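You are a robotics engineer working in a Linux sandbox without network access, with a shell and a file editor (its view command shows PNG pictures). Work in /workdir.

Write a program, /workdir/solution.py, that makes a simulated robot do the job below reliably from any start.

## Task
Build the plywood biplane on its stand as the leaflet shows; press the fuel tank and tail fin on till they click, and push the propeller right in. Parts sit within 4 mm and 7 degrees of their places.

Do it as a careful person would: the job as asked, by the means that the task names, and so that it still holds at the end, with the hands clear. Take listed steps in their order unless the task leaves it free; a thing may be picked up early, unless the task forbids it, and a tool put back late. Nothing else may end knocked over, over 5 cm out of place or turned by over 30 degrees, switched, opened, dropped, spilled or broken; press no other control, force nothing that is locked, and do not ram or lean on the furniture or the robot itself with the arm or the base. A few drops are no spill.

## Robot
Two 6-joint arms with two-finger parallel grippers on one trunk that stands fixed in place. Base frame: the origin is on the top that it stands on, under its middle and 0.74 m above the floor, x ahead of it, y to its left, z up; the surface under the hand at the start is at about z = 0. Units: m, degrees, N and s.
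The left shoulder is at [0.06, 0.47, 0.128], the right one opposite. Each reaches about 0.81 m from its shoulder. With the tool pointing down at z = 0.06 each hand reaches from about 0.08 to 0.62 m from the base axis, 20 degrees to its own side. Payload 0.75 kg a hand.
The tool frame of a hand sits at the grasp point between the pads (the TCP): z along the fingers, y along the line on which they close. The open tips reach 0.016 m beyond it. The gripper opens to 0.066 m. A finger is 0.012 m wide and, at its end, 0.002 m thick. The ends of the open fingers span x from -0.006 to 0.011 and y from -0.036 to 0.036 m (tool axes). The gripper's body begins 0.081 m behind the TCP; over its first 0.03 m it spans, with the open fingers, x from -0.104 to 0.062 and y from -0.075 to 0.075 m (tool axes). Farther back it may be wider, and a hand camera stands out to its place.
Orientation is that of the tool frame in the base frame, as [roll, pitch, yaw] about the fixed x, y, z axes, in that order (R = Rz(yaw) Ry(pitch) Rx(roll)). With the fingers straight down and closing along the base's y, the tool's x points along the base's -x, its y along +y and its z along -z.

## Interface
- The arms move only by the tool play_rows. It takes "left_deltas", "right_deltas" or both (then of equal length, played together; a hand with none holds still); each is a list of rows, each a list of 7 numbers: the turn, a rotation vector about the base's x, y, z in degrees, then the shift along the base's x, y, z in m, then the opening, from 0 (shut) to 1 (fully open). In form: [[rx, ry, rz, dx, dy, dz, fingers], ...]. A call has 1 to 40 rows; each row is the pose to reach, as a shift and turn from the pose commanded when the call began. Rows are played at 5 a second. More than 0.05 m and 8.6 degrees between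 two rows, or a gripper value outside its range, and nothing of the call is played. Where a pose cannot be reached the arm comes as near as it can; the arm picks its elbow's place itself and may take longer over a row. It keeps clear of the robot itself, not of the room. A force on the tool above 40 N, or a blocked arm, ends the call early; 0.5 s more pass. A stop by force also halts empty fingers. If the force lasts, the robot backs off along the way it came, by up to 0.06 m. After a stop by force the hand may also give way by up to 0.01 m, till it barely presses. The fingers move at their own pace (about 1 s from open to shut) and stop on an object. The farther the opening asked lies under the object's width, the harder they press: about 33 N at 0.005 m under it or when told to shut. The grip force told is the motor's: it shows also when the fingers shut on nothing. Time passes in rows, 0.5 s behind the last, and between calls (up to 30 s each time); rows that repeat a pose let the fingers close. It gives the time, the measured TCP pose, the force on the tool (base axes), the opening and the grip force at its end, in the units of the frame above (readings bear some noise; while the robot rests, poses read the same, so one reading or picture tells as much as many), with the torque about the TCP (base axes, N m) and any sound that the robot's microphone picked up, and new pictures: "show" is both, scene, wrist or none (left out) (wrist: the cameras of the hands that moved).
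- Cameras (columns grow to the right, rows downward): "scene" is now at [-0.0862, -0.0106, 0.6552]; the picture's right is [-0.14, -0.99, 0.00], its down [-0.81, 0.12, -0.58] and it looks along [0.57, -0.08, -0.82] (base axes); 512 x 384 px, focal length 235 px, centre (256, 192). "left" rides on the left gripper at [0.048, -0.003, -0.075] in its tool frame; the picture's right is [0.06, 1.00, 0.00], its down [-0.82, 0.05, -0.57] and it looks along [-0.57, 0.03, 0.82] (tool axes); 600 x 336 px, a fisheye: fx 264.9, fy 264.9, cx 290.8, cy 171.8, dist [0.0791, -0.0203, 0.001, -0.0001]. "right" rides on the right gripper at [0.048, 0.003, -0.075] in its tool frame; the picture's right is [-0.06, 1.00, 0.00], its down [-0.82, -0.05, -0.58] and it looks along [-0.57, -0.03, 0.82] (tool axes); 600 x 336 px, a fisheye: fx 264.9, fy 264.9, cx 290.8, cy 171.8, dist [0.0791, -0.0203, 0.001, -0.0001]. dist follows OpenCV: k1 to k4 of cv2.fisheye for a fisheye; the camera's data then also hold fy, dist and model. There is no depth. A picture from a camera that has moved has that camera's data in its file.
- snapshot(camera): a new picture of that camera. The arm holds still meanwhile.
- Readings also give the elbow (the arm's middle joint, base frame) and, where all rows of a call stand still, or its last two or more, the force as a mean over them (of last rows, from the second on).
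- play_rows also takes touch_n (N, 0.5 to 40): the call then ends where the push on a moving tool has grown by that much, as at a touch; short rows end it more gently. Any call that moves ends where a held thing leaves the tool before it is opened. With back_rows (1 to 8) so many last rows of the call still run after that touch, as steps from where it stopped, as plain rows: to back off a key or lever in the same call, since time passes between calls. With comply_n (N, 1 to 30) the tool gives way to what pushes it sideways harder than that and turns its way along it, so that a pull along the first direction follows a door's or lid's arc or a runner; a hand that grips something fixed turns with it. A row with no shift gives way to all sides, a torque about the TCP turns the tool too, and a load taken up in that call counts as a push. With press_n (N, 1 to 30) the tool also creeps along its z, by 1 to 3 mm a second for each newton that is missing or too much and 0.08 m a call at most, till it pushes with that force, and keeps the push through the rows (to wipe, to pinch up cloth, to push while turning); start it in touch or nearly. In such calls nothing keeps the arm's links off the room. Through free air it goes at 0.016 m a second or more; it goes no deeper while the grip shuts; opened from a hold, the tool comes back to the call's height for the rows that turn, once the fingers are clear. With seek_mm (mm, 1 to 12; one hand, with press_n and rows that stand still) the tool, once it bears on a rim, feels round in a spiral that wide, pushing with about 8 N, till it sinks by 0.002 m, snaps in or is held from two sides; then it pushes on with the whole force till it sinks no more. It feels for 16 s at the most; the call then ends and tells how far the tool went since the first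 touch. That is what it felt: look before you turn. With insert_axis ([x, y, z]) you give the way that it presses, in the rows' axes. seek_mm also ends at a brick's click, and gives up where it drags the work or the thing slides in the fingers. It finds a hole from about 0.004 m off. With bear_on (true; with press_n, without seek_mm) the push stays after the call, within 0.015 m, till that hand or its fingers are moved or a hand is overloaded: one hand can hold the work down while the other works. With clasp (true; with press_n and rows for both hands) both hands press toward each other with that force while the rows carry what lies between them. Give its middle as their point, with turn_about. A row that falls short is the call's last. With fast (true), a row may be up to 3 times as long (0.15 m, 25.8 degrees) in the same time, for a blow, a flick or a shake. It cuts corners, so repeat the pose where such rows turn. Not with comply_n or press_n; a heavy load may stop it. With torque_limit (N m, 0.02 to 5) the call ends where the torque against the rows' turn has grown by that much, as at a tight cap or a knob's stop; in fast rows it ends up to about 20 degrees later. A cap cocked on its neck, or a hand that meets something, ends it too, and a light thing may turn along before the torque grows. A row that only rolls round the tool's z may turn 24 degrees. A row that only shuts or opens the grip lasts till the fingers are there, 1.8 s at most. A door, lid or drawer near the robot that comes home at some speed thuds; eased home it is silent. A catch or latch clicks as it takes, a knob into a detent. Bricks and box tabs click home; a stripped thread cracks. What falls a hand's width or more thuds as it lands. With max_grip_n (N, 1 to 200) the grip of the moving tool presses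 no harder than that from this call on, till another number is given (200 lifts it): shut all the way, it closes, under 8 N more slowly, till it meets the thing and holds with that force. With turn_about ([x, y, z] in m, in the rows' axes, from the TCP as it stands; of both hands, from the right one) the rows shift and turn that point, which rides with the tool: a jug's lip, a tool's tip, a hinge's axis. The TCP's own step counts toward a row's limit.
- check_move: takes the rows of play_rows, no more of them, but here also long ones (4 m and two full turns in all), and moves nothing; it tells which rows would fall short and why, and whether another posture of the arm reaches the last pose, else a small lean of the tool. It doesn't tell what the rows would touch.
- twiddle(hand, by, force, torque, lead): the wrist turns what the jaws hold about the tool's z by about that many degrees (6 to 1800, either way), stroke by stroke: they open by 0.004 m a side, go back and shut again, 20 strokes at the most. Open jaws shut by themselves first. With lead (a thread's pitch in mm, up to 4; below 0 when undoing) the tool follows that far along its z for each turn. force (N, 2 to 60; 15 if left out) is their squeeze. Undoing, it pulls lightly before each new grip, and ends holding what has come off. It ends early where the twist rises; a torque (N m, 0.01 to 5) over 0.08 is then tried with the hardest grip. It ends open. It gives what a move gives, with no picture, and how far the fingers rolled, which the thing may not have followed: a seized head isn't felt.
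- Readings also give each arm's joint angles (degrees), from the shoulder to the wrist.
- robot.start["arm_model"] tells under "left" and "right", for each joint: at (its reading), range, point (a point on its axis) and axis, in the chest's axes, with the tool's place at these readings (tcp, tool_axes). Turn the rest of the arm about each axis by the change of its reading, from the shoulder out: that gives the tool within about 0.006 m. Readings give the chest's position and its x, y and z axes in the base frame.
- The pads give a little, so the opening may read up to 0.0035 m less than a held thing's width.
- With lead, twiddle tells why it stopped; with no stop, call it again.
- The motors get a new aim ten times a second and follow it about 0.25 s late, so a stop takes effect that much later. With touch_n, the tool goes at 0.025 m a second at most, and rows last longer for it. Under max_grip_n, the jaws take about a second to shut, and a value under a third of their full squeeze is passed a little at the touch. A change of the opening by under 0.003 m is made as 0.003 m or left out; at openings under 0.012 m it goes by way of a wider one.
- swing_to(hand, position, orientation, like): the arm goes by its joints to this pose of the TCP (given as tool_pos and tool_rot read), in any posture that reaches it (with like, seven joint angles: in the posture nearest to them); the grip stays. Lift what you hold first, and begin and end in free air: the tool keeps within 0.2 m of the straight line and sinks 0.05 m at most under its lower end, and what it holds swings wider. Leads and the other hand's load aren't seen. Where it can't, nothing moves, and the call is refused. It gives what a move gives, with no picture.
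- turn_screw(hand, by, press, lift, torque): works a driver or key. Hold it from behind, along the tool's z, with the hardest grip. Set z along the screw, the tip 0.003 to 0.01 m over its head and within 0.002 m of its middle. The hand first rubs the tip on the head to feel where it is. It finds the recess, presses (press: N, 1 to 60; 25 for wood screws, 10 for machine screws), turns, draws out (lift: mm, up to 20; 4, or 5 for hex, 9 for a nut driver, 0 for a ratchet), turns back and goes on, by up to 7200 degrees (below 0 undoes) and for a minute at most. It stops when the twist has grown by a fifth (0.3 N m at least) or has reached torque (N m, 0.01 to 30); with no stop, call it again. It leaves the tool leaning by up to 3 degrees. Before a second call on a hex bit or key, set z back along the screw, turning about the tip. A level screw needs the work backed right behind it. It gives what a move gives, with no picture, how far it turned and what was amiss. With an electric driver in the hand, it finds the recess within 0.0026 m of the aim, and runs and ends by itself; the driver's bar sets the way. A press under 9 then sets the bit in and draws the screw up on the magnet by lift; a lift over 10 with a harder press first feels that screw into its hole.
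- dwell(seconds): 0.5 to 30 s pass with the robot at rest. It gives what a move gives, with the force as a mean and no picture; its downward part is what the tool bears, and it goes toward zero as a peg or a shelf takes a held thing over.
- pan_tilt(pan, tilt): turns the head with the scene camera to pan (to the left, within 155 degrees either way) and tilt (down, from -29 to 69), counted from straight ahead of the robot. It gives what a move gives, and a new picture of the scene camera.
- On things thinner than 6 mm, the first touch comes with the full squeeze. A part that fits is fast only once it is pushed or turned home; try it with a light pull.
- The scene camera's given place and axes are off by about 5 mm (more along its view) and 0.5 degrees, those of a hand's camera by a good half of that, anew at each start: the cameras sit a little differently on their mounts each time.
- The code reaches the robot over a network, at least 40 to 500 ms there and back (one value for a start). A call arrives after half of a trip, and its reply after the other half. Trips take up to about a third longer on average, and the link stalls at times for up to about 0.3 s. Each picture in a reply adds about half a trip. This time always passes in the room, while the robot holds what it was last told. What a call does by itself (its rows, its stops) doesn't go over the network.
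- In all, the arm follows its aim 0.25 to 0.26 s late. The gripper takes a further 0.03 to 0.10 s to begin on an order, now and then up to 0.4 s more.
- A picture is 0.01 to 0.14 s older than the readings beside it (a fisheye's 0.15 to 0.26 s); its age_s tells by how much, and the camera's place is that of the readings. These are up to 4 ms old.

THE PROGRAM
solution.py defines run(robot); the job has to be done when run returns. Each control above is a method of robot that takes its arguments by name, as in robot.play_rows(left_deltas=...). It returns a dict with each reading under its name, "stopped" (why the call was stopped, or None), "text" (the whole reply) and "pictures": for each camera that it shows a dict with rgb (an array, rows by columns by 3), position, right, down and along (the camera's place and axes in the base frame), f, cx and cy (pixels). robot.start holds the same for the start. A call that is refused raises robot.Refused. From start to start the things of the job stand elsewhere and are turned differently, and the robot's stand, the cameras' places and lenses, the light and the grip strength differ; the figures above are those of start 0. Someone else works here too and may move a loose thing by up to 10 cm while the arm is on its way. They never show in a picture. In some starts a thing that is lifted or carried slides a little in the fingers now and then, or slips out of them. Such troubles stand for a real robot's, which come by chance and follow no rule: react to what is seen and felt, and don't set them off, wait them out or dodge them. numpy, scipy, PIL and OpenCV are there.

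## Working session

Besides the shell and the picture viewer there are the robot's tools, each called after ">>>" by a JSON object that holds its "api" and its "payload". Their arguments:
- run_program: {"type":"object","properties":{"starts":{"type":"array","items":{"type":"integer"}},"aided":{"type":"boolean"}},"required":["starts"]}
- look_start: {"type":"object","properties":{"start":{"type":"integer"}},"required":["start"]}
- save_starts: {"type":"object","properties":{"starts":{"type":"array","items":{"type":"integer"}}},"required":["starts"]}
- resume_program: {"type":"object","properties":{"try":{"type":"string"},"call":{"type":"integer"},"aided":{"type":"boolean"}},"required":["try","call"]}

Start 0 reads:
t: 0.0
left_tool_pos: [0.3266, 0.1337, 0.2159]
left_tool_rot: [179.0, -0.8, 179.8]
left_contact_force: [-0.8, 0.8, 0.6]
left_torque: [-0.01, -0.04, 0.03]
left_width: 0.066
left_finger_force: 0.0
left_joint angles: [51.6, 14.8, 0.0, 72.8, 0.0, 93.8, 51.3]
left_elbow: [0.1431, 0.3651, 0.403]
right_tool_pos: [0.3624, -0.2059, 0.2163]
right_tool_rot: [-179.2, -1.0, -179.7]
right_contact_force: [-0.2, 0.3, -0.7]
right_torque: [0.02, 0.01, -0.02]
right_width: 0.066
right_finger_force: 0.0
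right_joint angles: [41.1, 9.0, 0.0, 80.7, 0.0, 91.5, 40.8]
right_elbow: [0.1399, -0.3999, 0.4151]
chest position: [-0.0002, 0.0002, 0.128]
chest axes: [[1.0, 0.0, 0.0], [0.0, 1.0, 0.0], [0.0, 0.0, 1.0]]
head pan, tilt: [-8.1, 54.7]
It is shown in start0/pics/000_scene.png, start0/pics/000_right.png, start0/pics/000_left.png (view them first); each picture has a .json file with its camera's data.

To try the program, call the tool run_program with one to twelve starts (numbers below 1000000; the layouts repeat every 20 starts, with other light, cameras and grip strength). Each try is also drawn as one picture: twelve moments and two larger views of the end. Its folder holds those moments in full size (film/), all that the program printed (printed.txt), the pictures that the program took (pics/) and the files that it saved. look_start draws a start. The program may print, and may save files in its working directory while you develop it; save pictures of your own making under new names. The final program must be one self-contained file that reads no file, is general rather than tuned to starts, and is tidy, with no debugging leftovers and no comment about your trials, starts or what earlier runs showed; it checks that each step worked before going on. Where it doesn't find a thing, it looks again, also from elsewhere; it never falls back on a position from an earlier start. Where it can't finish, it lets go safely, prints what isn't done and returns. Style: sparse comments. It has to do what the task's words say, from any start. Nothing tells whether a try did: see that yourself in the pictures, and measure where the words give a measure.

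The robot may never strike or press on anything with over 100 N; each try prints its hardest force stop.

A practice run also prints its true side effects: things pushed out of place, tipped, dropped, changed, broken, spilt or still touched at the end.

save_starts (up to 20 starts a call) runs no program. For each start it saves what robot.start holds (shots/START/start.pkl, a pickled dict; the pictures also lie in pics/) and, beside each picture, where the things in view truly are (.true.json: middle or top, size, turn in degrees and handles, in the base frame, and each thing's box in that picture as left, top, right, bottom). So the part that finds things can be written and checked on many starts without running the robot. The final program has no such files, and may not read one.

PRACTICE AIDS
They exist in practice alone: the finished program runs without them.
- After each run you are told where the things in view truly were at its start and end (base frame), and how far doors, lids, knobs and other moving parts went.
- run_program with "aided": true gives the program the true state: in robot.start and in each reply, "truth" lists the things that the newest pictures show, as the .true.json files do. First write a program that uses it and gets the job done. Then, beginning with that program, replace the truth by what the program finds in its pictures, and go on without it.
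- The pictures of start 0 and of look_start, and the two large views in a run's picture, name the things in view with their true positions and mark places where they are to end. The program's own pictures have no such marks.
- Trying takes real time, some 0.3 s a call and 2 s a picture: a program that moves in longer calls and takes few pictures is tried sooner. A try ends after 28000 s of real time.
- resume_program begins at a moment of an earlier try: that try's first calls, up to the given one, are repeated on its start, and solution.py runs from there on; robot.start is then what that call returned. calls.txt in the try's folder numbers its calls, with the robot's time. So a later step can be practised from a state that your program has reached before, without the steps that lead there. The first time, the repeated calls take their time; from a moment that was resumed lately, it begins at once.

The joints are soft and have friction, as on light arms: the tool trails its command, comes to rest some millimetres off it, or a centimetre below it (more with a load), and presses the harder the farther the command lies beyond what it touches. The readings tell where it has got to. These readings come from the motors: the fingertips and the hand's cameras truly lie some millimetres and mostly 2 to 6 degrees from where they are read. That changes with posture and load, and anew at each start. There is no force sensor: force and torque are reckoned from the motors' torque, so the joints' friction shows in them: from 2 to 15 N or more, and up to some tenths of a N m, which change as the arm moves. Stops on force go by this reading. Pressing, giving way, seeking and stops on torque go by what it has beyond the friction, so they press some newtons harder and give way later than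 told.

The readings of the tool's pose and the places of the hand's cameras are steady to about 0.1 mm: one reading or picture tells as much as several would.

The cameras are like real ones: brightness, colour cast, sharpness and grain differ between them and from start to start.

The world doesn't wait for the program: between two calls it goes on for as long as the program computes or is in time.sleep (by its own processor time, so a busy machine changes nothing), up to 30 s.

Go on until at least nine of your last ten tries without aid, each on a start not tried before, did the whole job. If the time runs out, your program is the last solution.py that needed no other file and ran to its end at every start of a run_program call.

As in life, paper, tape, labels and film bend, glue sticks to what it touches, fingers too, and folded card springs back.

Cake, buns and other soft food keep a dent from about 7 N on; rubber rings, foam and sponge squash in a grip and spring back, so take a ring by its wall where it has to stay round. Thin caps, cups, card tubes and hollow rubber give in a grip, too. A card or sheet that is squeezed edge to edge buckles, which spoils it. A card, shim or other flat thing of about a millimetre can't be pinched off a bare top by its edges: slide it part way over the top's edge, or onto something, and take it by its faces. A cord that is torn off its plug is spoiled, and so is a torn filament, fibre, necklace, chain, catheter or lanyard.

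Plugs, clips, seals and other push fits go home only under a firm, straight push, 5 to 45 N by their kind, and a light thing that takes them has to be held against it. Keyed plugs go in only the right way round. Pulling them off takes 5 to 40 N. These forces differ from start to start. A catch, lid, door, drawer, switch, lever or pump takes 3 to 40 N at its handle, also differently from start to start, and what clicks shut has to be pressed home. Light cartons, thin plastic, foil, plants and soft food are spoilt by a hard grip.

```bash
cd /workdir; ls -laR . | head -50; cat start0/pics/*.json; nproc; free -g; python3 -V; python3 -c "import cv2, scipy, numpy; print(cv2.__version__, scipy.__version__, numpy.__version__)"; pip list 2>/dev/null
```

```text
.:
total 16
drwxr-xr-x  4 agent agent 4096 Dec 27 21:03 .
drwxr-xr-x 22 root  root  4096 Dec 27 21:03 ..
drwxr-xr-x  2 agent agent 4096 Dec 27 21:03 pics
drwxr-xr-x  3 agent agent 4096 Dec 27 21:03 start0

./pics:
total 8
drwxr-xr-x 2 agent agent 4096 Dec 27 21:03 .
drwxr-xr-x 4 agent agent 4096 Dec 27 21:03 ..

./start0:
total 12
drwxr-xr-x 3 agent agent 4096 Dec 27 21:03 .
drwxr-xr-x 4 agent agent 4096 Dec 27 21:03 ..
drwxr-xr-x 2 agent agent 4096 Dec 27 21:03 pics

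./start0/pics:
total 856
drwxr-xr-x 2 agent agent   4096 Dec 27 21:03 .
drwxr-xr-x 3 agent agent   4096 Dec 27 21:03 ..
-rw-r--r-- 1 agent agent    272 Jan  1  1970 000_left.json
-rw-r--r-- 1 agent agent 256366 Jan  1  1970 000_left.png
-rw-r--r-- 1 agent agent    274 Jan  1  1970 000_right.json
-rw-r--r-- 1 agent agent 270467 Jan  1  1970 000_right.png
-rw-r--r-- 1 agent agent    199 Jan  1  1970 000_scene.json
-rw-r--r-- 1 agent agent 321869 Jan  1  1970 000_scene.png
{"position": [0.2797, 0.1299, 0.2915], "right": [-0.0561, 0.9983, 0.0185], "down": [0.8247, 0.0359, 0.5645], "along": [0.5628, 0.047, -0.8252], "f": 264.9, "cx": 290.8, "cy": 171.8, "fy": 264.9, "dist": [0.0791, -0.0203, 0.001, -0.0001], "model": "fisheye", "age_s": 0.24}{"position": [0.3162, -0.2018, 0.2919], "right": [0.0537, 0.9984, -0.0159], "down": [0.8263, -0.0354, 0.562], "along": [0.5606, -0.0433, -0.827], "f": 264.9, "cx": 290.8, "cy": 171.8, "fy": 264.9, "dist": [0.0791, -0.0203, 0.001, -0.0001], "model": "fisheye", "age_s": 0.23}{"position": [-0.0862, -0.0106, 0.6552], "right": [-0.1413, -0.99, 0.0], "down": [-0.8075, 0.1153, -0.5785], "along": [0.5727, -0.0818, -0.8156], "f": 234.6, "cx": 256.0, "cy": 192.0, "age_s": 0.032}2
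               total        used        free      shared  buff/cache   available
Mem:               3           0           3           0           0           3
Swap:              0           0           0
Python 3.13.15
4.12.0 1.16.1 2.3.5
```

View /workdir/start0/pics/000_scene.png

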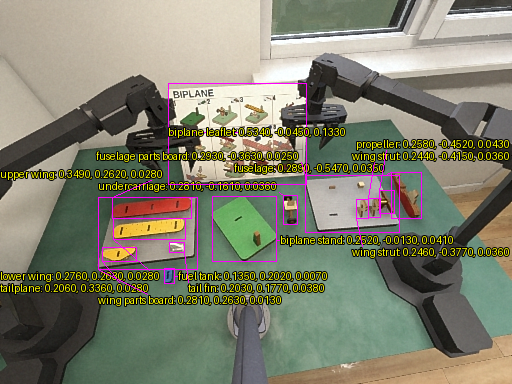

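View /workdir/start0/pics/000_right.png

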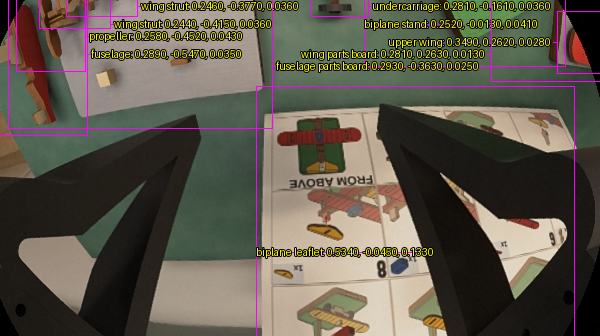

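View /workdir/start0/pics/000_left.png

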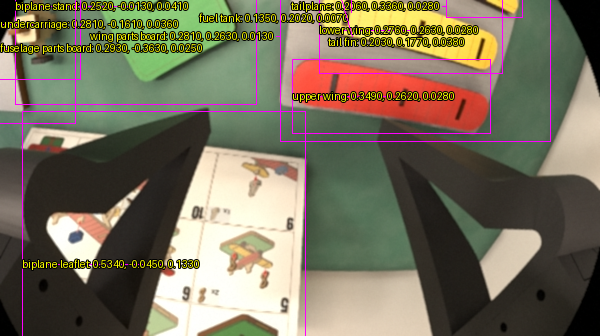

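>>> {"api": "save_starts", "payload": {"starts": [0,1,2,3,4,5,6,7,8,9,10,11,12,13,14,15,16,17,18,19]}}

```text
shots/0: start.pkl, pics/000_scene.true.json, pics/000_right.true.json, pics/000_left.true.json
shots/1: start.pkl, pics/000_scene.true.json, pics/000_right.true.json, pics/000_left.true.json
shots/2: start.pkl, pics/000_scene.true.json, pics/000_right.true.json, pics/000_left.true.json
shots/3: start.pkl, pics/000_scene.true.json, pics/000_right.true.json, pics/000_left.true.json
shots/4: start.pkl, pics/000_scene.true.json, pics/000_right.true.json, pics/000_left.true.json
shots/5: start.pkl, pics/000_scene.true.json, pics/000_right.true.json, pics/000_left.true.json
shots/6: start.pkl, pics/000_scene.true.json, pics/000_right.true.json, pics/000_left.true.json
shots/7: start.pkl, pics/000_scene.true.json, pics/000_right.true.json, pics/000_left.true.json
shots/8: start.pkl, pics/000_scene.true.json, pics/000_right.true.json, pics/000_left.true.json
shots/9: start.pkl, pics/000_scene.true.json, pics/000_right.true.json, pics/000_left.true.json
shots/10: start.pkl, pics/000_scene.true.json, pics/000_right.true.json, pics/000_left.true.json
shots/11: start.pkl, pics/000_scene.true.json, pics/000_right.true.json, pics/000_left.true.json
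shots/12: start.pkl, pics/000_scene.true.json, pics/000_right.true.json, pics/000_left.true.json
shots/13: start.pkl, pics/000_scene.true.json, pics/000_right.true.json, pics/000_left.true.json
shots/14: start.pkl, pics/000_scene.true.json, pics/000_right.true.json, pics/000_left.true.json
shots/15: start.pkl, pics/000_scene.true.json, pics/000_right.true.json, pics/000_left.true.json
shots/16: start.pkl, pics/000_scene.true.json, pics/000_right.true.json, pics/000_left.true.json
shots/17: start.pkl, pics/000_scene.true.json, pics/000_right.true.json, pics/000_left.true.json
shots/18: start.pkl, pics/000_scene.true.json, pics/000_right.true.json, pics/000_left.true.json
shots/19: start.pkl, pics/000_scene.true.json, pics/000_right.true.json, pics/000_left.true.json
```

>>> {"api": "look_start", "payload": {"start": 1}}

```text
t: 0.0
left_tool_pos: [0.4368, 0.3824, 0.2168]
left_tool_rot: [179.7, -1.2, 179.9]
left_contact_force: [0.3, -1.1, -0.1]
left_torque: [-0.01, 0.0, -0.01]
left_width: 0.066
left_finger_force: 0.0
left_joint angles: [13.1, 6.1, 0.0, 84.5, -0.1, 90.6, 13.0]
left_elbow: [0.149, 0.4489, 0.4199]
right_tool_pos: [0.3417, -0.0803, 0.2155]
right_tool_rot: [-179.0, -0.8, -179.5]
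right_contact_force: [0.4, 0.0, -0.2]
right_torque: [0.0, -0.03, -0.03]
right_width: 0.066
right_finger_force: 0.0
right_joint angles: [54.1, 26.9, 0.0, 54.2, 0.1, 100.2, 53.6]
right_elbow: [0.171, -0.317, 0.3692]
chest position: [-0.0001, -0.0, 0.1281]
chest axes: [[1.0, 0.0, 0.0], [0.0, 1.0, 0.0], [0.0, 0.0, 1.0]]
head pan, tilt: [3.7, 51.4]
pictures: runs/002_start1/pics/000_scene.png, runs/002_start1/pics/000_right.png, runs/002_start1/pics/000_left.png
```

View /workdir/runs/002_start1/pics/000_scene.png

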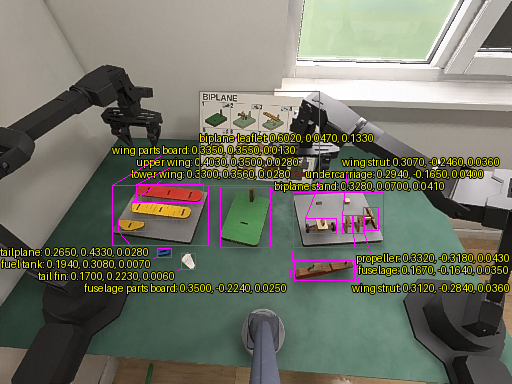

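```bash
cd /workdir; mkdir -p tmp; cat > tmp/mont.py <<'E'
import pickle, numpy as np, cv2, json
ims=[]
for i in range(20):
    s=pickle.load(open(f'shots/{i}/start.pkl','rb'))
    im=s['pictures']['scene']['rgb'][120:330,40:490].copy()
    im=cv2.resize(im,None,fx=2,fy=2,interpolation=cv2.INTER_CUBIC)
    cv2.putText(im,str(i),(5,25),0,1,(255,255,0),2)
    ims.append(im)
for k in range(0,20,6):
    g=ims[k:k+6]
    while len(g)<6: g.append(np.zeros_like(ims[0]))
    m=np.vstack([np.hstack(g[j:j+2]) for j in range(0,6,2)])
    cv2.imwrite(f'tmp/m{k//6}.png',m[...,::-1])
for i in range(20):
    t=json.load(open(f'shots/{i}/pics/000_scene.true.json'))
    print('---',i)
    for th in sorted(t['things'],key=lambda a:a['name']):
        print('  %-22s'%th['name'],th['centre'],th['size'],th['yaw'],th['tilt'],th['foot_top_z'], {k:v for k,v in th.items() if k not in('name','centre','size','yaw','tilt','foot_top_z','box')} or '')
E
python3 tmp/mont.py
```

```text
--- 0
  biplane leaflet        [0.534, -0.045, 0.133] [0.42, 0.193, 0.265] -93.0 0 [0.0, 0.265] 
  biplane stand          [0.252, -0.013, 0.041] [0.124, 0.184, 0.082] 118.0 0 [0.0, 0.082] 
  fuel tank              [0.135, 0.202, 0.007] [0.02, 0.036, 0.013] 89.0 0 [0.0, 0.013] 
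  fuselage               [0.289, -0.547, 0.035] [0.019, 0.167, 0.07] -94.0 0 [0.0, 0.07] 
  fuselage parts board   [0.293, -0.363, 0.025] [0.25, 0.19, 0.05] -93.0 0 [0.0, 0.05] 
  lower wing             [0.276, 0.263, 0.028] [0.204, 0.042, 0.006] -91.0 0 [0.025, 0.031] 
  propeller              [0.258, -0.452, 0.043] [0.084, 0.035, 0.02] -3.0 0 [0.033, 0.053] 
  tail fin               [0.203, 0.177, 0.038] [0.016, 0.031, 0.043] -1.0 0 [0.016, 0.059] 
  tailplane              [0.206, 0.336, 0.028] [0.088, 0.034, 0.006] -91.0 0 [0.025, 0.031] 
  undercarriage          [0.281, -0.161, 0.036] [0.092, 0.036, 0.071] 176.0 0 [0.0, 0.071] 
  upper wing             [0.349, 0.262, 0.028] [0.24, 0.048, 0.006] -91.0 0 [0.025, 0.031] 
  wing parts board       [0.281, 0.263, 0.013] [0.26, 0.2, 0.025] -91.0 0 [0.0, 0.025] 
  wing strut             [0.246, -0.377, 0.036] [0.006, 0.036, 0.064] -93.0 0 [0.004, 0.068] 
  wing strut             [0.244, -0.415, 0.036] [0.006, 0.036, 0.064] -93.0 0 [0.004, 0.068] 
--- 1
  biplane leaflet        [0.602, 0.047, 0.133] [0.42, 0.193, 0.265] -93.0 0 [0.0, 0.265] 
  biplane stand          [0.328, 0.07, 0.041] [0.124, 0.184, 0.082] -101.0 0 [0.0, 0.082] 
  fuel tank              [0.194, 0.308, 0.007] [0.02, 0.036, 0.013] 14.0 0 [0.0, 0.013] 
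  fuselage               [0.167, -0.164, 0.035] [0.019, 0.167, 0.07] -166.0 0 [0.0, 0.07] 
  fuselage parts board   [0.35, -0.224, 0.025] [0.25, 0.19, 0.05] -83.0 0 [0.0, 0.05] 
  lower wing             [0.33, 0.356, 0.028] [0.204, 0.042, 0.006] -94.0 0 [0.025, 0.031] 
  propeller              [0.332, -0.318, 0.043] [0.084, 0.035, 0.02] 7.0 0 [0.033, 0.053] 
  tail fin               [0.17, 0.223, 0.006] [0.016, 0.031, 0.043] -116.0 99 [-0.005, 0.018] 
  tailplane              [0.265, 0.433, 0.028] [0.088, 0.034, 0.006] -94.0 0 [0.025, 0.031] 
  undercarriage          [0.294, -0.165, 0.04] [0.092, 0.036, 0.071] -83.0 0 [0.004, 0.075] 
  upper wing             [0.403, 0.35, 0.028] [0.24, 0.048, 0.006] -94.0 0 [0.025, 0.031] 
  wing parts board       [0.335, 0.355, 0.013] [0.26, 0.2, 0.025] -94.0 0 [0.0, 0.025] 
  wing strut             [0.307, -0.246, 0.036] [0.006, 0.036, 0.064] -83.0 0 [0.004, 0.068] 
  wing strut             [0.312, -0.284, 0.036] [0.006, 0.036, 0.064] -83.0 0 [0.004, 0.068] 
--- 2
  biplane leaflet        [0.524, 0.098, 0.133] [0.42, 0.193, 0.265] -93.0 0 [0.0, 0.265] 
  biplane stand          [0.299, 0.051, 0.041] [0.124, 0.184, 0.082] 159.0 0 [0.0, 0.082] 
  fuel tank              [0.168, 0.298, 0.015] [0.02, 0.036, 0.013] -94.0 33 [0.0, 0.03] 
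  fuselage               [0.322, -0.239, 0.051] [0.019, 0.167, 0.07] -178.0 0 [0.016, 0.086] 
  fuselage parts board   [0.27, -0.255, 0.025] [0.25, 0.19, 0.05] -88.0 0 [0.0, 0.05] 
  lower wing             [0.281, 0.391, 0.028] [0.204, 0.042, 0.006] -93.0 0 [0.025, 0.031] 
  propeller              [0.243, -0.347, 0.043] [0.084, 0.035, 0.02] 2.0 0 [0.033, 0.053] 
  tail fin               [0.166, 0.157, 0.006] [0.016, 0.031, 0.043] 32.0 99 [-0.005, 0.018] 
  tailplane              [0.213, 0.467, 0.028] [0.088, 0.034, 0.006] -93.0 0 [0.025, 0.031] 
  undercarriage          [0.118, -0.034, 0.036] [0.092, 0.036, 0.071] -122.0 0 [0.0, 0.071] 
  upper wing             [0.354, 0.388, 0.028] [0.24, 0.048, 0.006] -93.0 0 [0.025, 0.031] 
  wing parts board       [0.286, 0.391, 0.013] [0.26, 0.2, 0.025] -93.0 0 [0.0, 0.025] 
  wing strut             [0.225, -0.273, 0.036] [0.006, 0.036, 0.064] -88.0 0 [0.004, 0.068] 
  wing strut             [0.226, -0.311, 0.036] [0.006, 0.036, 0.064] -88.0 0 [0.004, 0.068] 
--- 3
  biplane leaflet        [0.546, 0.076, 0.133] [0.42, 0.193, 0.265] -92.0 0 [0.0, 0.265] 
  biplane stand          [0.305, 0.044, 0.041] [0.124, 0.184, 0.082] 93.0 0 [0.0, 0.082] 
  fuel tank              [0.157, 0.367, 0.007] [0.02, 0.036, 0.013] 52.0 0 [0.0, 0.013] 
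  fuselage               [0.14, -0.102, 0.035] [0.019, 0.167, 0.07] 177.0 0 [0.0, 0.07] 
  fuselage parts board   [0.287, -0.261, 0.025] [0.25, 0.19, 0.05] -91.0 0 [0.0, 0.05] 
  lower wing             [0.27, 0.344, 0.028] [0.204, 0.042, 0.006] -108.0 0 [0.025, 0.031] 
  propeller              [0.256, -0.351, 0.043] [0.084, 0.035, 0.02] -1.0 0 [0.033, 0.053] 
  tail fin               [0.21, 0.198, 0.006] [0.016, 0.031, 0.043] 143.0 99 [-0.005, 0.018] 
  tailplane              [0.224, 0.435, 0.028] [0.088, 0.034, 0.006] -108.0 0 [0.025, 0.031] 
  undercarriage          [0.153, -0.343, 0.036] [0.092, 0.036, 0.071] 90.0 0 [0.0, 0.071] 
  upper wing             [0.339, 0.322, 0.028] [0.24, 0.048, 0.006] -108.0 0 [0.025, 0.031] 
  wing parts board       [0.274, 0.343, 0.013] [0.26, 0.2, 0.025] -108.0 0 [0.0, 0.025] 
  wing strut             [0.24, -0.277, 0.036] [0.006, 0.036, 0.064] -91.0 0 [0.004, 0.068] 
  wing strut             [0.24, -0.315, 0.036] [0.006, 0.036, 0.064] -91.0 0 [0.004, 0.068] 
--- 4
  biplane leaflet        [0.568, -0.005, 0.133] [0.42, 0.193, 0.265] -89.0 0 [0.0, 0.265] 
  biplane stand          [0.248, -0.054, 0.041] [0.124, 0.184, 0.082] -91.0 0 [0.0, 0.082] 
  fuel tank              [0.222, 0.154, 0.023] [0.02, 0.036, 0.013] 4.0 0 [0.016, 0.029] 
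  fuselage               [0.251, -0.171, 0.035] [0.019, 0.167, 0.07] -72.0 0 [0.0, 0.07] 
  fuselage parts board   [0.304, -0.355, 0.025] [0.25, 0.19, 0.05] -86.0 0 [0.0, 0.05] 
  lower wing             [0.291, 0.18, 0.028] [0.204, 0.042, 0.006] -86.0 0 [0.025, 0.031] 
  propeller              [0.281, -0.447, 0.043] [0.084, 0.035, 0.02] 4.0 0 [0.033, 0.053] 
  tail fin               [0.127, 0.126, 0.006] [0.016, 0.031, 0.043] -52.0 99 [-0.005, 0.018] 
  tailplane              [0.216, 0.248, 0.028] [0.088, 0.034, 0.006] -86.0 0 [0.025, 0.031] 
  undercarriage          [0.252, -0.292, 0.04] [0.092, 0.036, 0.071] -86.0 0 [0.004, 0.075] 
  upper wing             [0.364, 0.185, 0.028] [0.24, 0.048, 0.006] -86.0 0 [0.025, 0.031] 
  wing parts board       [0.296, 0.18, 0.013] [0.26, 0.2, 0.025] -86.0 0 [0.0, 0.025] 
  wing strut             [0.26, -0.374, 0.036] [0.006, 0.036, 0.064] -86.0 0 [0.004, 0.068] 
  wing strut             [0.262, -0.412, 0.036] [0.006, 0.036, 0.064] -86.0 0 [0.004, 0.068] 
--- 5
  biplane leaflet        [0.585, 0.051, 0.133] [0.42, 0.193, 0.265] -86.0 0 [0.0, 0.265] 
  biplane stand          [0.318, -0.022, 0.041] [0.124, 0.184, 0.082] 159.0 0 [0.0, 0.082] 
  fuel tank              [0.274, 0.211, 0.023] [0.02, 0.036, 0.013] -106.0 0 [0.016, 0.029] 
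  fuselage               [0.396, -0.286, 0.051] [0.019, 0.167, 0.07] 175.0 0 [0.016, 0.086] 
  fuselage parts board   [0.343, -0.297, 0.025] [0.25, 0.19, 0.05] -95.0 0 [0.0, 0.05] 
  lower wing             [0.341, 0.3, 0.028] [0.204, 0.042, 0.006] -91.0 0 [0.025, 0.031] 
  propeller              [0.305, -0.384, 0.043] [0.084, 0.035, 0.02] -5.0 0 [0.033, 0.053] 
  tail fin               [0.362, 0.132, 0.006] [0.016, 0.031, 0.043] -140.0 99 [-0.005, 0.018] 
  tailplane              [0.271, 0.374, 0.028] [0.088, 0.034, 0.006] -91.0 0 [0.025, 0.031] 
  undercarriage          [0.301, -0.227, 0.04] [0.092, 0.036, 0.071] -95.0 0 [0.004, 0.075] 
  upper wing             [0.414, 0.298, 0.028] [0.24, 0.048, 0.006] -91.0 0 [0.025, 0.031] 
  wing parts board       [0.346, 0.3, 0.013] [0.26, 0.2, 0.025] -91.0 0 [0.0, 0.025] 
  wing strut             [0.296, -0.308, 0.036] [0.006, 0.036, 0.064] -95.0 0 [0.004, 0.068] 
  wing strut             [0.292, -0.346, 0.036] [0.006, 0.036, 0.064] -95.0 0 [0.004, 0.068] 
--- 6
  biplane leaflet        [0.598, 0.067, 0.133] [0.42, 0.193, 0.265] -95.0 0 [0.0, 0.265] 
  biplane stand          [0.301, 0.059, 0.041] [0.124, 0.184, 0.082] -69.0 0 [0.0, 0.082] 
  fuel tank              [0.189, 0.376, 0.007] [0.02, 0.036, 0.013] 151.0 0 [0.0, 0.013] 
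  fuselage               [0.372, -0.19, 0.051] [0.019, 0.167, 0.07] -164.0 0 [0.016, 0.086] 
  fuselage parts board   [0.326, -0.219, 0.025] [0.25, 0.19, 0.05] -74.0 0 [0.0, 0.05] 
  lower wing             [0.332, 0.326, 0.028] [0.204, 0.042, 0.006] -94.0 0 [0.025, 0.031] 
  propeller              [0.321, -0.314, 0.043] [0.084, 0.035, 0.02] 16.0 0 [0.033, 0.053] 
  tail fin               [0.196, 0.222, 0.009] [0.016, 0.031, 0.043] -152.0 121 [-0.016, 0.033] 
  tailplane              [0.266, 0.402, 0.028] [0.088, 0.034, 0.006] -94.0 0 [0.025, 0.031] 
  undercarriage          [0.055, -0.098, 0.036] [0.092, 0.036, 0.071] 94.0 0 [0.0, 0.071] 
  upper wing             [0.405, 0.321, 0.028] [0.24, 0.048, 0.006] -94.0 0 [0.025, 0.031] 
  wing parts board       [0.337, 0.325, 0.013] [0.26, 0.2, 0.025] -94.0 0 [0.0, 0.025] 
  wing strut             [0.286, -0.246, 0.036] [0.006, 0.036, 0.064] -74.0 0 [0.004, 0.068] 
  wing strut             [0.296, -0.283, 0.036] [0.006, 0.036, 0.064] -74.0 0 [0.004, 0.068] 
--- 7
  biplane leaflet        [0.596, 0.088, 0.133] [0.42, 0.193, 0.265] -92.0 0 [0.0, 0.265] 
  biplane stand          [0.286, 0.019, 0.041] [0.124, 0.184, 0.082] -26.0 0 [0.0, 0.082] 
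  fuel tank              [0.191, 0.33, 0.007] [0.02, 0.036, 0.013] 93.0 0 [0.0, 0.013] 
  fuselage               [0.402, -0.235, 0.051] [0.019, 0.167, 0.07] 177.0 0 [0.016, 0.086] 
  fuselage parts board   [0.349, -0.248, 0.025] [0.25, 0.19, 0.05] -93.0 0 [0.0, 0.05] 
  lower wing             [0.333, 0.362, 0.028] [0.204, 0.042, 0.006] -85.0 0 [0.025, 0.031] 
  propeller              [0.314, -0.336, 0.043] [0.084, 0.035, 0.02] -3.0 0 [0.033, 0.053] 
  tail fin               [0.155, 0.189, 0.006] [0.016, 0.031, 0.043] 44.0 99 [-0.005, 0.018] 
  tailplane              [0.256, 0.427, 0.028] [0.088, 0.034, 0.006] -85.0 0 [0.025, 0.031] 
  undercarriage          [0.305, -0.179, 0.04] [0.092, 0.036, 0.071] -93.0 0 [0.004, 0.075] 
  upper wing             [0.406, 0.369, 0.028] [0.24, 0.048, 0.006] -85.0 0 [0.025, 0.031] 
  wing parts board       [0.338, 0.363, 0.013] [0.26, 0.2, 0.025] -85.0 0 [0.0, 0.025] 
  wing strut             [0.303, -0.261, 0.036] [0.006, 0.036, 0.064] -93.0 0 [0.004, 0.068] 
  wing strut             [0.3, -0.299, 0.036] [0.006, 0.036, 0.064] -93.0 0 [0.004, 0.068] 
--- 8
  biplane leaflet        [0.584, -0.013, 0.133] [0.42, 0.193, 0.265] -80.0 0 [0.0, 0.265] 
  biplane stand          [0.333, -0.012, 0.041] [0.124, 0.184, 0.082] -83.0 0 [0.0, 0.082] 
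  fuel tank              [0.277, 0.158, 0.01] [0.02, 0.036, 0.013] 87.0 90 [0.0, 0.02] 
  fuselage               [0.16, -0.117, 0.035] [0.019, 0.167, 0.07] 93.0 0 [0.0, 0.07] 
  fuselage parts board   [0.324, -0.278, 0.025] [0.25, 0.19, 0.05] -87.0 0 [0.0, 0.05] 
  lower wing             [0.318, 0.303, 0.028] [0.204, 0.042, 0.006] -94.0 0 [0.025, 0.031] 
  propeller              [0.3, -0.37, 0.043] [0.084, 0.035, 0.02] 3.0 0 [0.033, 0.053] 
  tail fin               [0.158, 0.111, 0.006] [0.016, 0.031, 0.043] 142.0 99 [-0.005, 0.018] 
  tailplane              [0.253, 0.38, 0.028] [0.088, 0.034, 0.006] -94.0 0 [0.025, 0.031] 
  undercarriage          [0.125, -0.224, 0.036] [0.092, 0.036, 0.071] -71.0 0 [0.0, 0.071] 
  upper wing             [0.391, 0.297, 0.028] [0.24, 0.048, 0.006] -94.0 0 [0.025, 0.031] 
  wing parts board       [0.323, 0.302, 0.013] [0.26, 0.2, 0.025] -94.0 0 [0.0, 0.025] 
  wing strut             [0.279, -0.296, 0.036] [0.006, 0.036, 0.064] -87.0 0 [0.004, 0.068] 
  wing strut             [0.281, -0.334, 0.036] [0.006, 0.036, 0.064] -87.0 0 [0.004, 0.068] 
--- 9
  biplane leaflet        [0.59, -0.081, 0.133] [0.42, 0.193, 0.265] -86.0 0 [0.0, 0.265] 
  biplane stand          [0.295, -0.093, 0.041] [0.124, 0.184, 0.082] -166.0 0 [0.0, 0.082] 
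  fuel tank              [0.359, 0.067, 0.007] [0.02, 0.036, 0.013] 67.0 0 [0.0, 0.013] 
  fuselage               [0.377, -0.336, 0.051] [0.019, 0.167, 0.07] 177.0 0 [0.016, 0.086] 
  fuselage parts board   [0.325, -0.349, 0.025] [0.25, 0.19, 0.05] -93.0 0 [0.0, 0.05] 
  lower wing             [0.274, 0.274, 0.028] [0.204, 0.042, 0.006] -66.0 0 [0.025, 0.031] 
  propeller              [0.29, -0.438, 0.043] [0.084, 0.035, 0.02] -3.0 0 [0.033, 0.053] 
  tail fin               [0.242, 0.053, 0.006] [0.016, 0.031, 0.043] 68.0 99 [-0.005, 0.018] 
  tailplane              [0.179, 0.311, 0.028] [0.088, 0.034, 0.006] -66.0 0 [0.025, 0.031] 
  undercarriage          [0.28, -0.281, 0.04] [0.092, 0.036, 0.071] -93.0 0 [0.004, 0.075] 
  upper wing             [0.34, 0.304, 0.028] [0.24, 0.048, 0.006] -66.0 0 [0.025, 0.031] 
  wing parts board       [0.278, 0.276, 0.013] [0.26, 0.2, 0.025] -66.0 0 [0.0, 0.025] 
  wing strut             [0.278, -0.363, 0.036] [0.006, 0.036, 0.064] -93.0 0 [0.004, 0.068] 
  wing strut             [0.276, -0.401, 0.036] [0.006, 0.036, 0.064] -93.0 0 [0.004, 0.068] 
--- 10
  biplane leaflet        [0.576, -0.014, 0.133] [0.42, 0.193, 0.265] -89.0 0 [0.0, 0.265] 
  biplane stand          [0.301, -0.08, 0.041] [0.124, 0.184, 0.082] -122.0 0 [0.0, 0.082] 
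  fuel tank              [0.161, 0.301, 0.007] [0.02, 0.036, 0.013] 143.0 0 [0.0, 0.013] 
  fuselage               [0.358, -0.539, 0.035] [0.019, 0.167, 0.07] -101.0 0 [0.0, 0.07] 
  fuselage parts board   [0.348, -0.351, 0.025] [0.25, 0.19, 0.05] -91.0 0 [0.0, 0.05] 
  lower wing             [0.327, 0.207, 0.028] [0.204, 0.042, 0.006] -95.0 0 [0.025, 0.031] 
  propeller              [0.316, -0.441, 0.043] [0.084, 0.035, 0.02] -1.0 0 [0.033, 0.053] 
  tail fin               [0.177, 0.168, 0.006] [0.016, 0.031, 0.043] 131.0 99 [-0.005, 0.018] 
  tailplane              [0.262, 0.284, 0.028] [0.088, 0.034, 0.006] -95.0 0 [0.025, 0.031] 
  undercarriage          [0.302, -0.284, 0.04] [0.092, 0.036, 0.071] -91.0 0 [0.004, 0.075] 
  upper wing             [0.4, 0.201, 0.028] [0.24, 0.048, 0.006] -95.0 0 [0.025, 0.031] 
  wing parts board       [0.332, 0.207, 0.013] [0.26, 0.2, 0.025] -95.0 0 [0.0, 0.025] 
  wing strut             [0.302, -0.366, 0.036] [0.006, 0.036, 0.064] -91.0 0 [0.004, 0.068] 
  wing strut             [0.301, -0.404, 0.036] [0.006, 0.036, 0.064] -91.0 0 [0.004, 0.068] 
--- 11
  biplane leaflet        [0.52, -0.042, 0.133] [0.42, 0.193, 0.265] -86.0 0 [0.0, 0.265] 
  biplane stand          [0.25, -0.059, 0.041] [0.124, 0.184, 0.082] 41.0 0 [0.0, 0.082] 
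  fuel tank              [0.11, 0.3, 0.007] [0.02, 0.036, 0.013] -13.0 0 [0.0, 0.013] 
  fuselage               [0.122, -0.28, 0.035] [0.019, 0.167, 0.07] -22.0 0 [0.0, 0.07] 
  fuselage parts board   [0.286, -0.339, 0.025] [0.25, 0.19, 0.05] -89.0 0 [0.0, 0.05] 
  lower wing             [0.278, 0.279, 0.028] [0.204, 0.042, 0.006] -89.0 0 [0.025, 0.031] 
  propeller              [0.258, -0.43, 0.043] [0.084, 0.035, 0.02] 1.0 0 [0.033, 0.053] 
  tail fin               [0.133, 0.154, 0.006] [0.016, 0.031, 0.043] -50.0 99 [-0.005, 0.018] 
  tailplane              [0.206, 0.35, 0.028] [0.088, 0.034, 0.006] -89.0 0 [0.025, 0.031] 
  undercarriage          [0.237, -0.274, 0.04] [0.092, 0.036, 0.071] -89.0 0 [0.004, 0.075] 
  upper wing             [0.351, 0.28, 0.028] [0.24, 0.048, 0.006] -89.0 0 [0.025, 0.031] 
  wing parts board       [0.283, 0.279, 0.013] [0.26, 0.2, 0.025] -89.0 0 [0.0, 0.025] 
  wing strut             [0.241, -0.356, 0.036] [0.006, 0.036, 0.064] -89.0 0 [0.004, 0.068] 
  wing strut             [0.241, -0.394, 0.036] [0.006, 0.036, 0.064] -89.0 0 [0.004, 0.068] 
--- 12
  biplane leaflet        [0.591, 0.094, 0.133] [0.42, 0.193, 0.265] -96.0 0 [0.0, 0.265] 
  biplane stand          [0.292, 0.022, 0.041] [0.124, 0.184, 0.082] 15.0 0 [0.0, 0.082] 
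  fuel tank              [0.197, 0.368, 0.007] [0.02, 0.036, 0.013] -17.0 0 [0.0, 0.013] 
  fuselage               [0.391, -0.225, 0.051] [0.019, 0.167, 0.07] -177.0 0 [0.016, 0.086] 
  fuselage parts board   [0.34, -0.244, 0.025] [0.25, 0.19, 0.05] -87.0 0 [0.0, 0.05] 
  lower wing             [0.336, 0.332, 0.028] [0.204, 0.042, 0.006] -92.0 0 [0.025, 0.031] 
  propeller              [0.315, -0.336, 0.043] [0.084, 0.035, 0.02] 3.0 0 [0.033, 0.053] 
  tail fin               [0.231, 0.185, 0.006] [0.016, 0.031, 0.043] 16.0 99 [-0.005, 0.018] 
  tailplane              [0.267, 0.406, 0.028] [0.088, 0.034, 0.006] -92.0 0 [0.025, 0.031] 
  undercarriage          [0.288, -0.18, 0.04] [0.092, 0.036, 0.071] -87.0 0 [0.004, 0.075] 
  upper wing             [0.409, 0.33, 0.028] [0.24, 0.048, 0.006] -92.0 0 [0.025, 0.031] 
  wing parts board       [0.341, 0.332, 0.013] [0.26, 0.2, 0.025] -92.0 0 [0.0, 0.025] 
  wing strut             [0.295, -0.262, 0.036] [0.006, 0.036, 0.064] -87.0 0 [0.004, 0.068] 
  wing strut             [0.297, -0.3, 0.036] [0.006, 0.036, 0.064] -87.0 0 [0.004, 0.068] 
--- 13
  biplane leaflet        [0.562, -0.054, 0.133] [0.42, 0.193, 0.265] -92.0 0 [0.0, 0.265] 
  biplane stand          [0.297, -0.028, 0.041] [0.124, 0.184, 0.082] 56.0 0 [0.0, 0.082] 
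  fuel tank              [0.131, 0.131, 0.007] [0.02, 0.036, 0.013] -84.0 0 [0.0, 0.013] 
  fuselage               [0.295, -0.169, 0.035] [0.019, 0.167, 0.07] 88.0 0 [0.0, 0.07] 
  fuselage parts board   [0.303, -0.345, 0.025] [0.25, 0.19, 0.05] -85.0 0 [0.0, 0.05] 
  lower wing             [0.275, 0.259, 0.028] [0.204, 0.042, 0.006] -84.0 0 [0.025, 0.031] 
  propeller              [0.281, -0.438, 0.043] [0.084, 0.035, 0.02] 5.0 0 [0.033, 0.053] 
  tail fin               [0.276, 0.114, 0.006] [0.016, 0.031, 0.043] 35.0 99 [-0.005, 0.018] 
  tailplane              [0.197, 0.323, 0.028] [0.088, 0.034, 0.006] -84.0 0 [0.025, 0.031] 
  undercarriage          [0.091, -0.233, 0.036] [0.092, 0.036, 0.071] -2.0 0 [0.0, 0.071] 
  upper wing             [0.347, 0.266, 0.028] [0.24, 0.048, 0.006] -84.0 0 [0.025, 0.031] 
  wing parts board       [0.28, 0.259, 0.013] [0.26, 0.2, 0.025] -84.0 0 [0.0, 0.025] 
  wing strut             [0.258, -0.365, 0.036] [0.006, 0.036, 0.064] -85.0 0 [0.004, 0.068] 
  wing strut             [0.262, -0.403, 0.036] [0.006, 0.036, 0.064] -85.0 0 [0.004, 0.068] 
--- 14
  biplane leaflet        [0.596, 0.09, 0.133] [0.42, 0.193, 0.265] -83.0 0 [0.0, 0.265] 
  biplane stand          [0.344, 0.059, 0.041] [0.124, 0.184, 0.082] 41.0 0 [0.0, 0.082] 
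  fuel tank              [0.178, 0.278, 0.007] [0.02, 0.036, 0.013] 63.0 0 [0.0, 0.013] 
  fuselage               [0.402, -0.206, 0.051] [0.019, 0.167, 0.07] 179.0 0 [0.016, 0.086] 
  fuselage parts board   [0.35, -0.221, 0.025] [0.25, 0.19, 0.05] -91.0 0 [0.0, 0.05] 
  lower wing             [0.339, 0.333, 0.028] [0.204, 0.042, 0.006] -82.0 0 [0.025, 0.031] 
  propeller              [0.319, -0.311, 0.043] [0.084, 0.035, 0.02] -1.0 0 [0.033, 0.053] 
  tail fin               [0.175, 0.191, 0.006] [0.016, 0.031, 0.043] 135.0 99 [-0.005, 0.018] 
  tailplane              [0.258, 0.394, 0.028] [0.088, 0.034, 0.006] -82.0 0 [0.025, 0.031] 
  undercarriage          [0.303, -0.155, 0.04] [0.092, 0.036, 0.071] -91.0 0 [0.004, 0.075] 
  upper wing             [0.411, 0.343, 0.028] [0.24, 0.048, 0.006] -82.0 0 [0.025, 0.031] 
  wing parts board       [0.344, 0.333, 0.013] [0.26, 0.2, 0.025] -82.0 0 [0.0, 0.025] 
  wing strut             [0.304, -0.237, 0.036] [0.006, 0.036, 0.064] -91.0 0 [0.004, 0.068] 
  wing strut             [0.303, -0.275, 0.036] [0.006, 0.036, 0.064] -91.0 0 [0.004, 0.068] 
--- 15
  biplane leaflet        [0.539, 0.001, 0.133] [0.42, 0.193, 0.265] -96.0 0 [0.0, 0.265] 
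  biplane stand          [0.286, -0.029, 0.041] [0.124, 0.184, 0.082] -94.0 0 [0.0, 0.082] 
  fuel tank              [0.159, 0.171, 0.018] [0.02, 0.036, 0.013] 98.0 90 [0.0, 0.036] 
  fuselage               [0.34, -0.304, 0.051] [0.019, 0.167, 0.07] 172.0 0 [0.016, 0.086] 
  fuselage parts board   [0.286, -0.311, 0.025] [0.25, 0.19, 0.05] -98.0 0 [0.0, 0.05] 
  lower wing             [0.264, 0.243, 0.028] [0.204, 0.042, 0.006] -85.0 0 [0.025, 0.031] 
  propeller              [0.244, -0.397, 0.043] [0.084, 0.035, 0.02] -8.0 0 [0.033, 0.053] 
  tail fin               [0.261, 0.086, 0.006] [0.016, 0.031, 0.043] -31.0 99 [-0.005, 0.018] 
  tailplane              [0.186, 0.307, 0.028] [0.088, 0.034, 0.006] -85.0 0 [0.025, 0.031] 
  undercarriage          [0.248, -0.239, 0.04] [0.092, 0.036, 0.071] -98.0 0 [0.004, 0.075] 
  upper wing             [0.336, 0.249, 0.028] [0.24, 0.048, 0.006] -85.0 0 [0.025, 0.031] 
  wing parts board       [0.269, 0.243, 0.013] [0.26, 0.2, 0.025] -85.0 0 [0.0, 0.025] 
  wing strut             [0.239, -0.321, 0.036] [0.006, 0.036, 0.064] -98.0 0 [0.004, 0.068] 
  wing strut             [0.233, -0.358, 0.036] [0.006, 0.036, 0.064] -98.0 0 [0.004, 0.068] 
--- 16
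  biplane leaflet        [0.602, 0.09, 0.133] [0.42, 0.193, 0.265] -88.0 0 [0.0, 0.265] 
  biplane stand          [0.324, 0.061, 0.041] [0.124, 0.184, 0.082] -117.0 0 [0.0, 0.082] 
  fuel tank              [0.232, 0.356, 0.023] [0.02, 0.036, 0.013] 11.0 0 [0.016, 0.029] 
  fuselage               [0.373, -0.179, 0.051] [0.019, 0.167, 0.07] 176.0 0 [0.016, 0.086] 
  fuselage parts board   [0.32, -0.191, 0.025] [0.25, 0.19, 0.05] -94.0 0 [0.0, 0.05] 
  lower wing             [0.297, 0.391, 0.028] [0.204, 0.042, 0.006] -79.0 0 [0.025, 0.031] 
  propeller              [0.284, -0.279, 0.043] [0.084, 0.035, 0.02] -4.0 0 [0.033, 0.053] 
  tail fin               [0.283, 0.232, 0.006] [0.016, 0.031, 0.043] -81.0 99 [-0.005, 0.018] 
  tailplane              [0.214, 0.448, 0.028] [0.088, 0.034, 0.006] -79.0 0 [0.025, 0.031] 
  undercarriage          [0.277, -0.122, 0.04] [0.092, 0.036, 0.071] -94.0 0 [0.004, 0.075] 
  upper wing             [0.369, 0.405, 0.028] [0.24, 0.048, 0.006] -79.0 0 [0.025, 0.031] 
  wing parts board       [0.302, 0.392, 0.013] [0.26, 0.2, 0.025] -79.0 0 [0.0, 0.025] 
  wing strut             [0.273, -0.204, 0.036] [0.006, 0.036, 0.064] -94.0 0 [0.004, 0.068] 
  wing strut             [0.271, -0.242, 0.036] [0.006, 0.036, 0.064] -94.0 0 [0.004, 0.068] 
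--- 17
  biplane leaflet        [0.606, 0.045, 0.133] [0.42, 0.193, 0.265] -89.0 0 [0.0, 0.265] 
  biplane stand          [0.285, 0.077, 0.041] [0.124, 0.184, 0.082] 89.0 0 [0.0, 0.082] 
  fuel tank              [0.192, 0.434, 0.007] [0.02, 0.036, 0.013] -108.0 0 [0.0, 0.013] 
  fuselage               [0.413, -0.175, 0.051] [0.019, 0.167, 0.07] -178.0 0 [0.016, 0.086] 
  fuselage parts board   [0.361, -0.192, 0.025] [0.25, 0.19, 0.05] -88.0 0 [0.0, 0.05] 
  lower wing             [0.328, 0.439, 0.028] [0.204, 0.042, 0.006] -90.0 0 [0.025, 0.031] 
  propeller              [0.335, -0.284, 0.043] [0.084, 0.035, 0.02] 2.0 0 [0.033, 0.053] 
  tail fin               [0.153, 0.268, 0.006] [0.016, 0.031, 0.043] -55.0 99 [-0.005, 0.018] 
  tailplane              [0.258, 0.512, 0.028] [0.088, 0.034, 0.006] -90.0 0 [0.025, 0.031] 
  undercarriage          [0.311, -0.128, 0.04] [0.092, 0.036, 0.071] -88.0 0 [0.004, 0.075] 
  upper wing             [0.401, 0.438, 0.028] [0.24, 0.048, 0.006] -90.0 0 [0.025, 0.031] 
  wing parts board       [0.333, 0.439, 0.013] [0.26, 0.2, 0.025] -90.0 0 [0.0, 0.025] 
  wing strut             [0.316, -0.21, 0.036] [0.006, 0.036, 0.064] -88.0 0 [0.004, 0.068] 
  wing strut             [0.317, -0.248, 0.036] [0.006, 0.036, 0.064] -88.0 0 [0.004, 0.068] 
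--- 18
  biplane leaflet        [0.604, 0.146, 0.133] [0.42, 0.193, 0.265] -93.0 0 [0.0, 0.265] 
  biplane stand          [0.297, 0.077, 0.041] [0.124, 0.184, 0.082] -100.0 0 [0.0, 0.082] 
  fuel tank              [0.292, 0.261, 0.007] [0.02, 0.036, 0.013] 53.0 0 [0.0, 0.013] 
  fuselage               [0.446, 0.17, 0.035] [0.019, 0.167, 0.07] 3.0 0 [0.0, 0.07] 
  fuselage parts board   [0.351, -0.167, 0.025] [0.25, 0.19, 0.05] -92.0 0 [0.0, 0.05] 
  lower wing             [0.334, 0.433, 0.028] [0.204, 0.042, 0.006] -79.0 0 [0.025, 0.031] 
  propeller              [0.318, -0.256, 0.043] [0.084, 0.035, 0.02] -2.0 0 [0.033, 0.053] 
  tail fin               [0.253, 0.191, 0.006] [0.016, 0.031, 0.043] -174.0 99 [-0.005, 0.018] 
  tailplane              [0.251, 0.491, 0.028] [0.088, 0.034, 0.006] -79.0 0 [0.025, 0.031] 
  undercarriage          [0.363, -0.335, 0.036] [0.092, 0.036, 0.071] 172.0 0 [0.0, 0.071] 
  upper wing             [0.406, 0.447, 0.028] [0.24, 0.048, 0.006] -79.0 0 [0.025, 0.031] 
  wing parts board       [0.339, 0.434, 0.013] [0.26, 0.2, 0.025] -79.0 0 [0.0, 0.025] 
  wing strut             [0.304, -0.181, 0.036] [0.006, 0.036, 0.064] -92.0 0 [0.004, 0.068] 
  wing strut             [0.303, -0.219, 0.036] [0.006, 0.036, 0.064] -92.0 0 [0.004, 0.068] 
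--- 19
  biplane leaflet        [0.616, -0.034, 0.133] [0.42, 0.193, 0.265] -88.0 0 [0.0, 0.265] 
  biplane stand          [0.278, -0.049, 0.041] [0.124, 0.184, 0.082] 89.0 0 [0.0, 0.082] 
  fuel tank              [0.214, 0.152, 0.016] [0.02, 0.036, 0.013] 87.0 42 [-0.002, 0.034] 
  fuselage               [0.177, -0.342, 0.035] [0.019, 0.167, 0.07] -178.0 0 [0.0, 0.07] 
  fuselage parts board   [0.336, -0.343, 0.025] [0.25, 0.19, 0.05] -88.0 0 [0.0, 0.05] 
  lower wing             [0.27, 0.259, 0.028] [0.204, 0.042, 0.006] -58.0 0 [0.025, 0.031] 
  propeller              [0.308, -0.434, 0.043] [0.084, 0.035, 0.02] 2.0 0 [0.033, 0.053] 
  tail fin               [0.208, 0.118, 0.006] [0.016, 0.031, 0.043] 121.0 99 [-0.005, 0.018] 
  tailplane              [0.172, 0.282, 0.028] [0.088, 0.034, 0.006] -58.0 0 [0.025, 0.031] 
  undercarriage          [0.116, -0.16, 0.036] [0.092, 0.036, 0.071] 63.0 0 [0.0, 0.071] 
  upper wing             [0.332, 0.297, 0.028] [0.24, 0.048, 0.006] -58.0 0 [0.025, 0.031] 
  wing parts board       [0.274, 0.261, 0.013] [0.26, 0.2, 0.025] -58.0 0 [0.0, 0.025] 
  wing strut             [0.29, -0.36, 0.036] [0.006, 0.036, 0.064] -88.0 0 [0.004, 0.068] 
  wing strut             [0.291, -0.398, 0.036] [0.006, 0.036, 0.064] -88.0 0 [0.004, 0.068] 
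```

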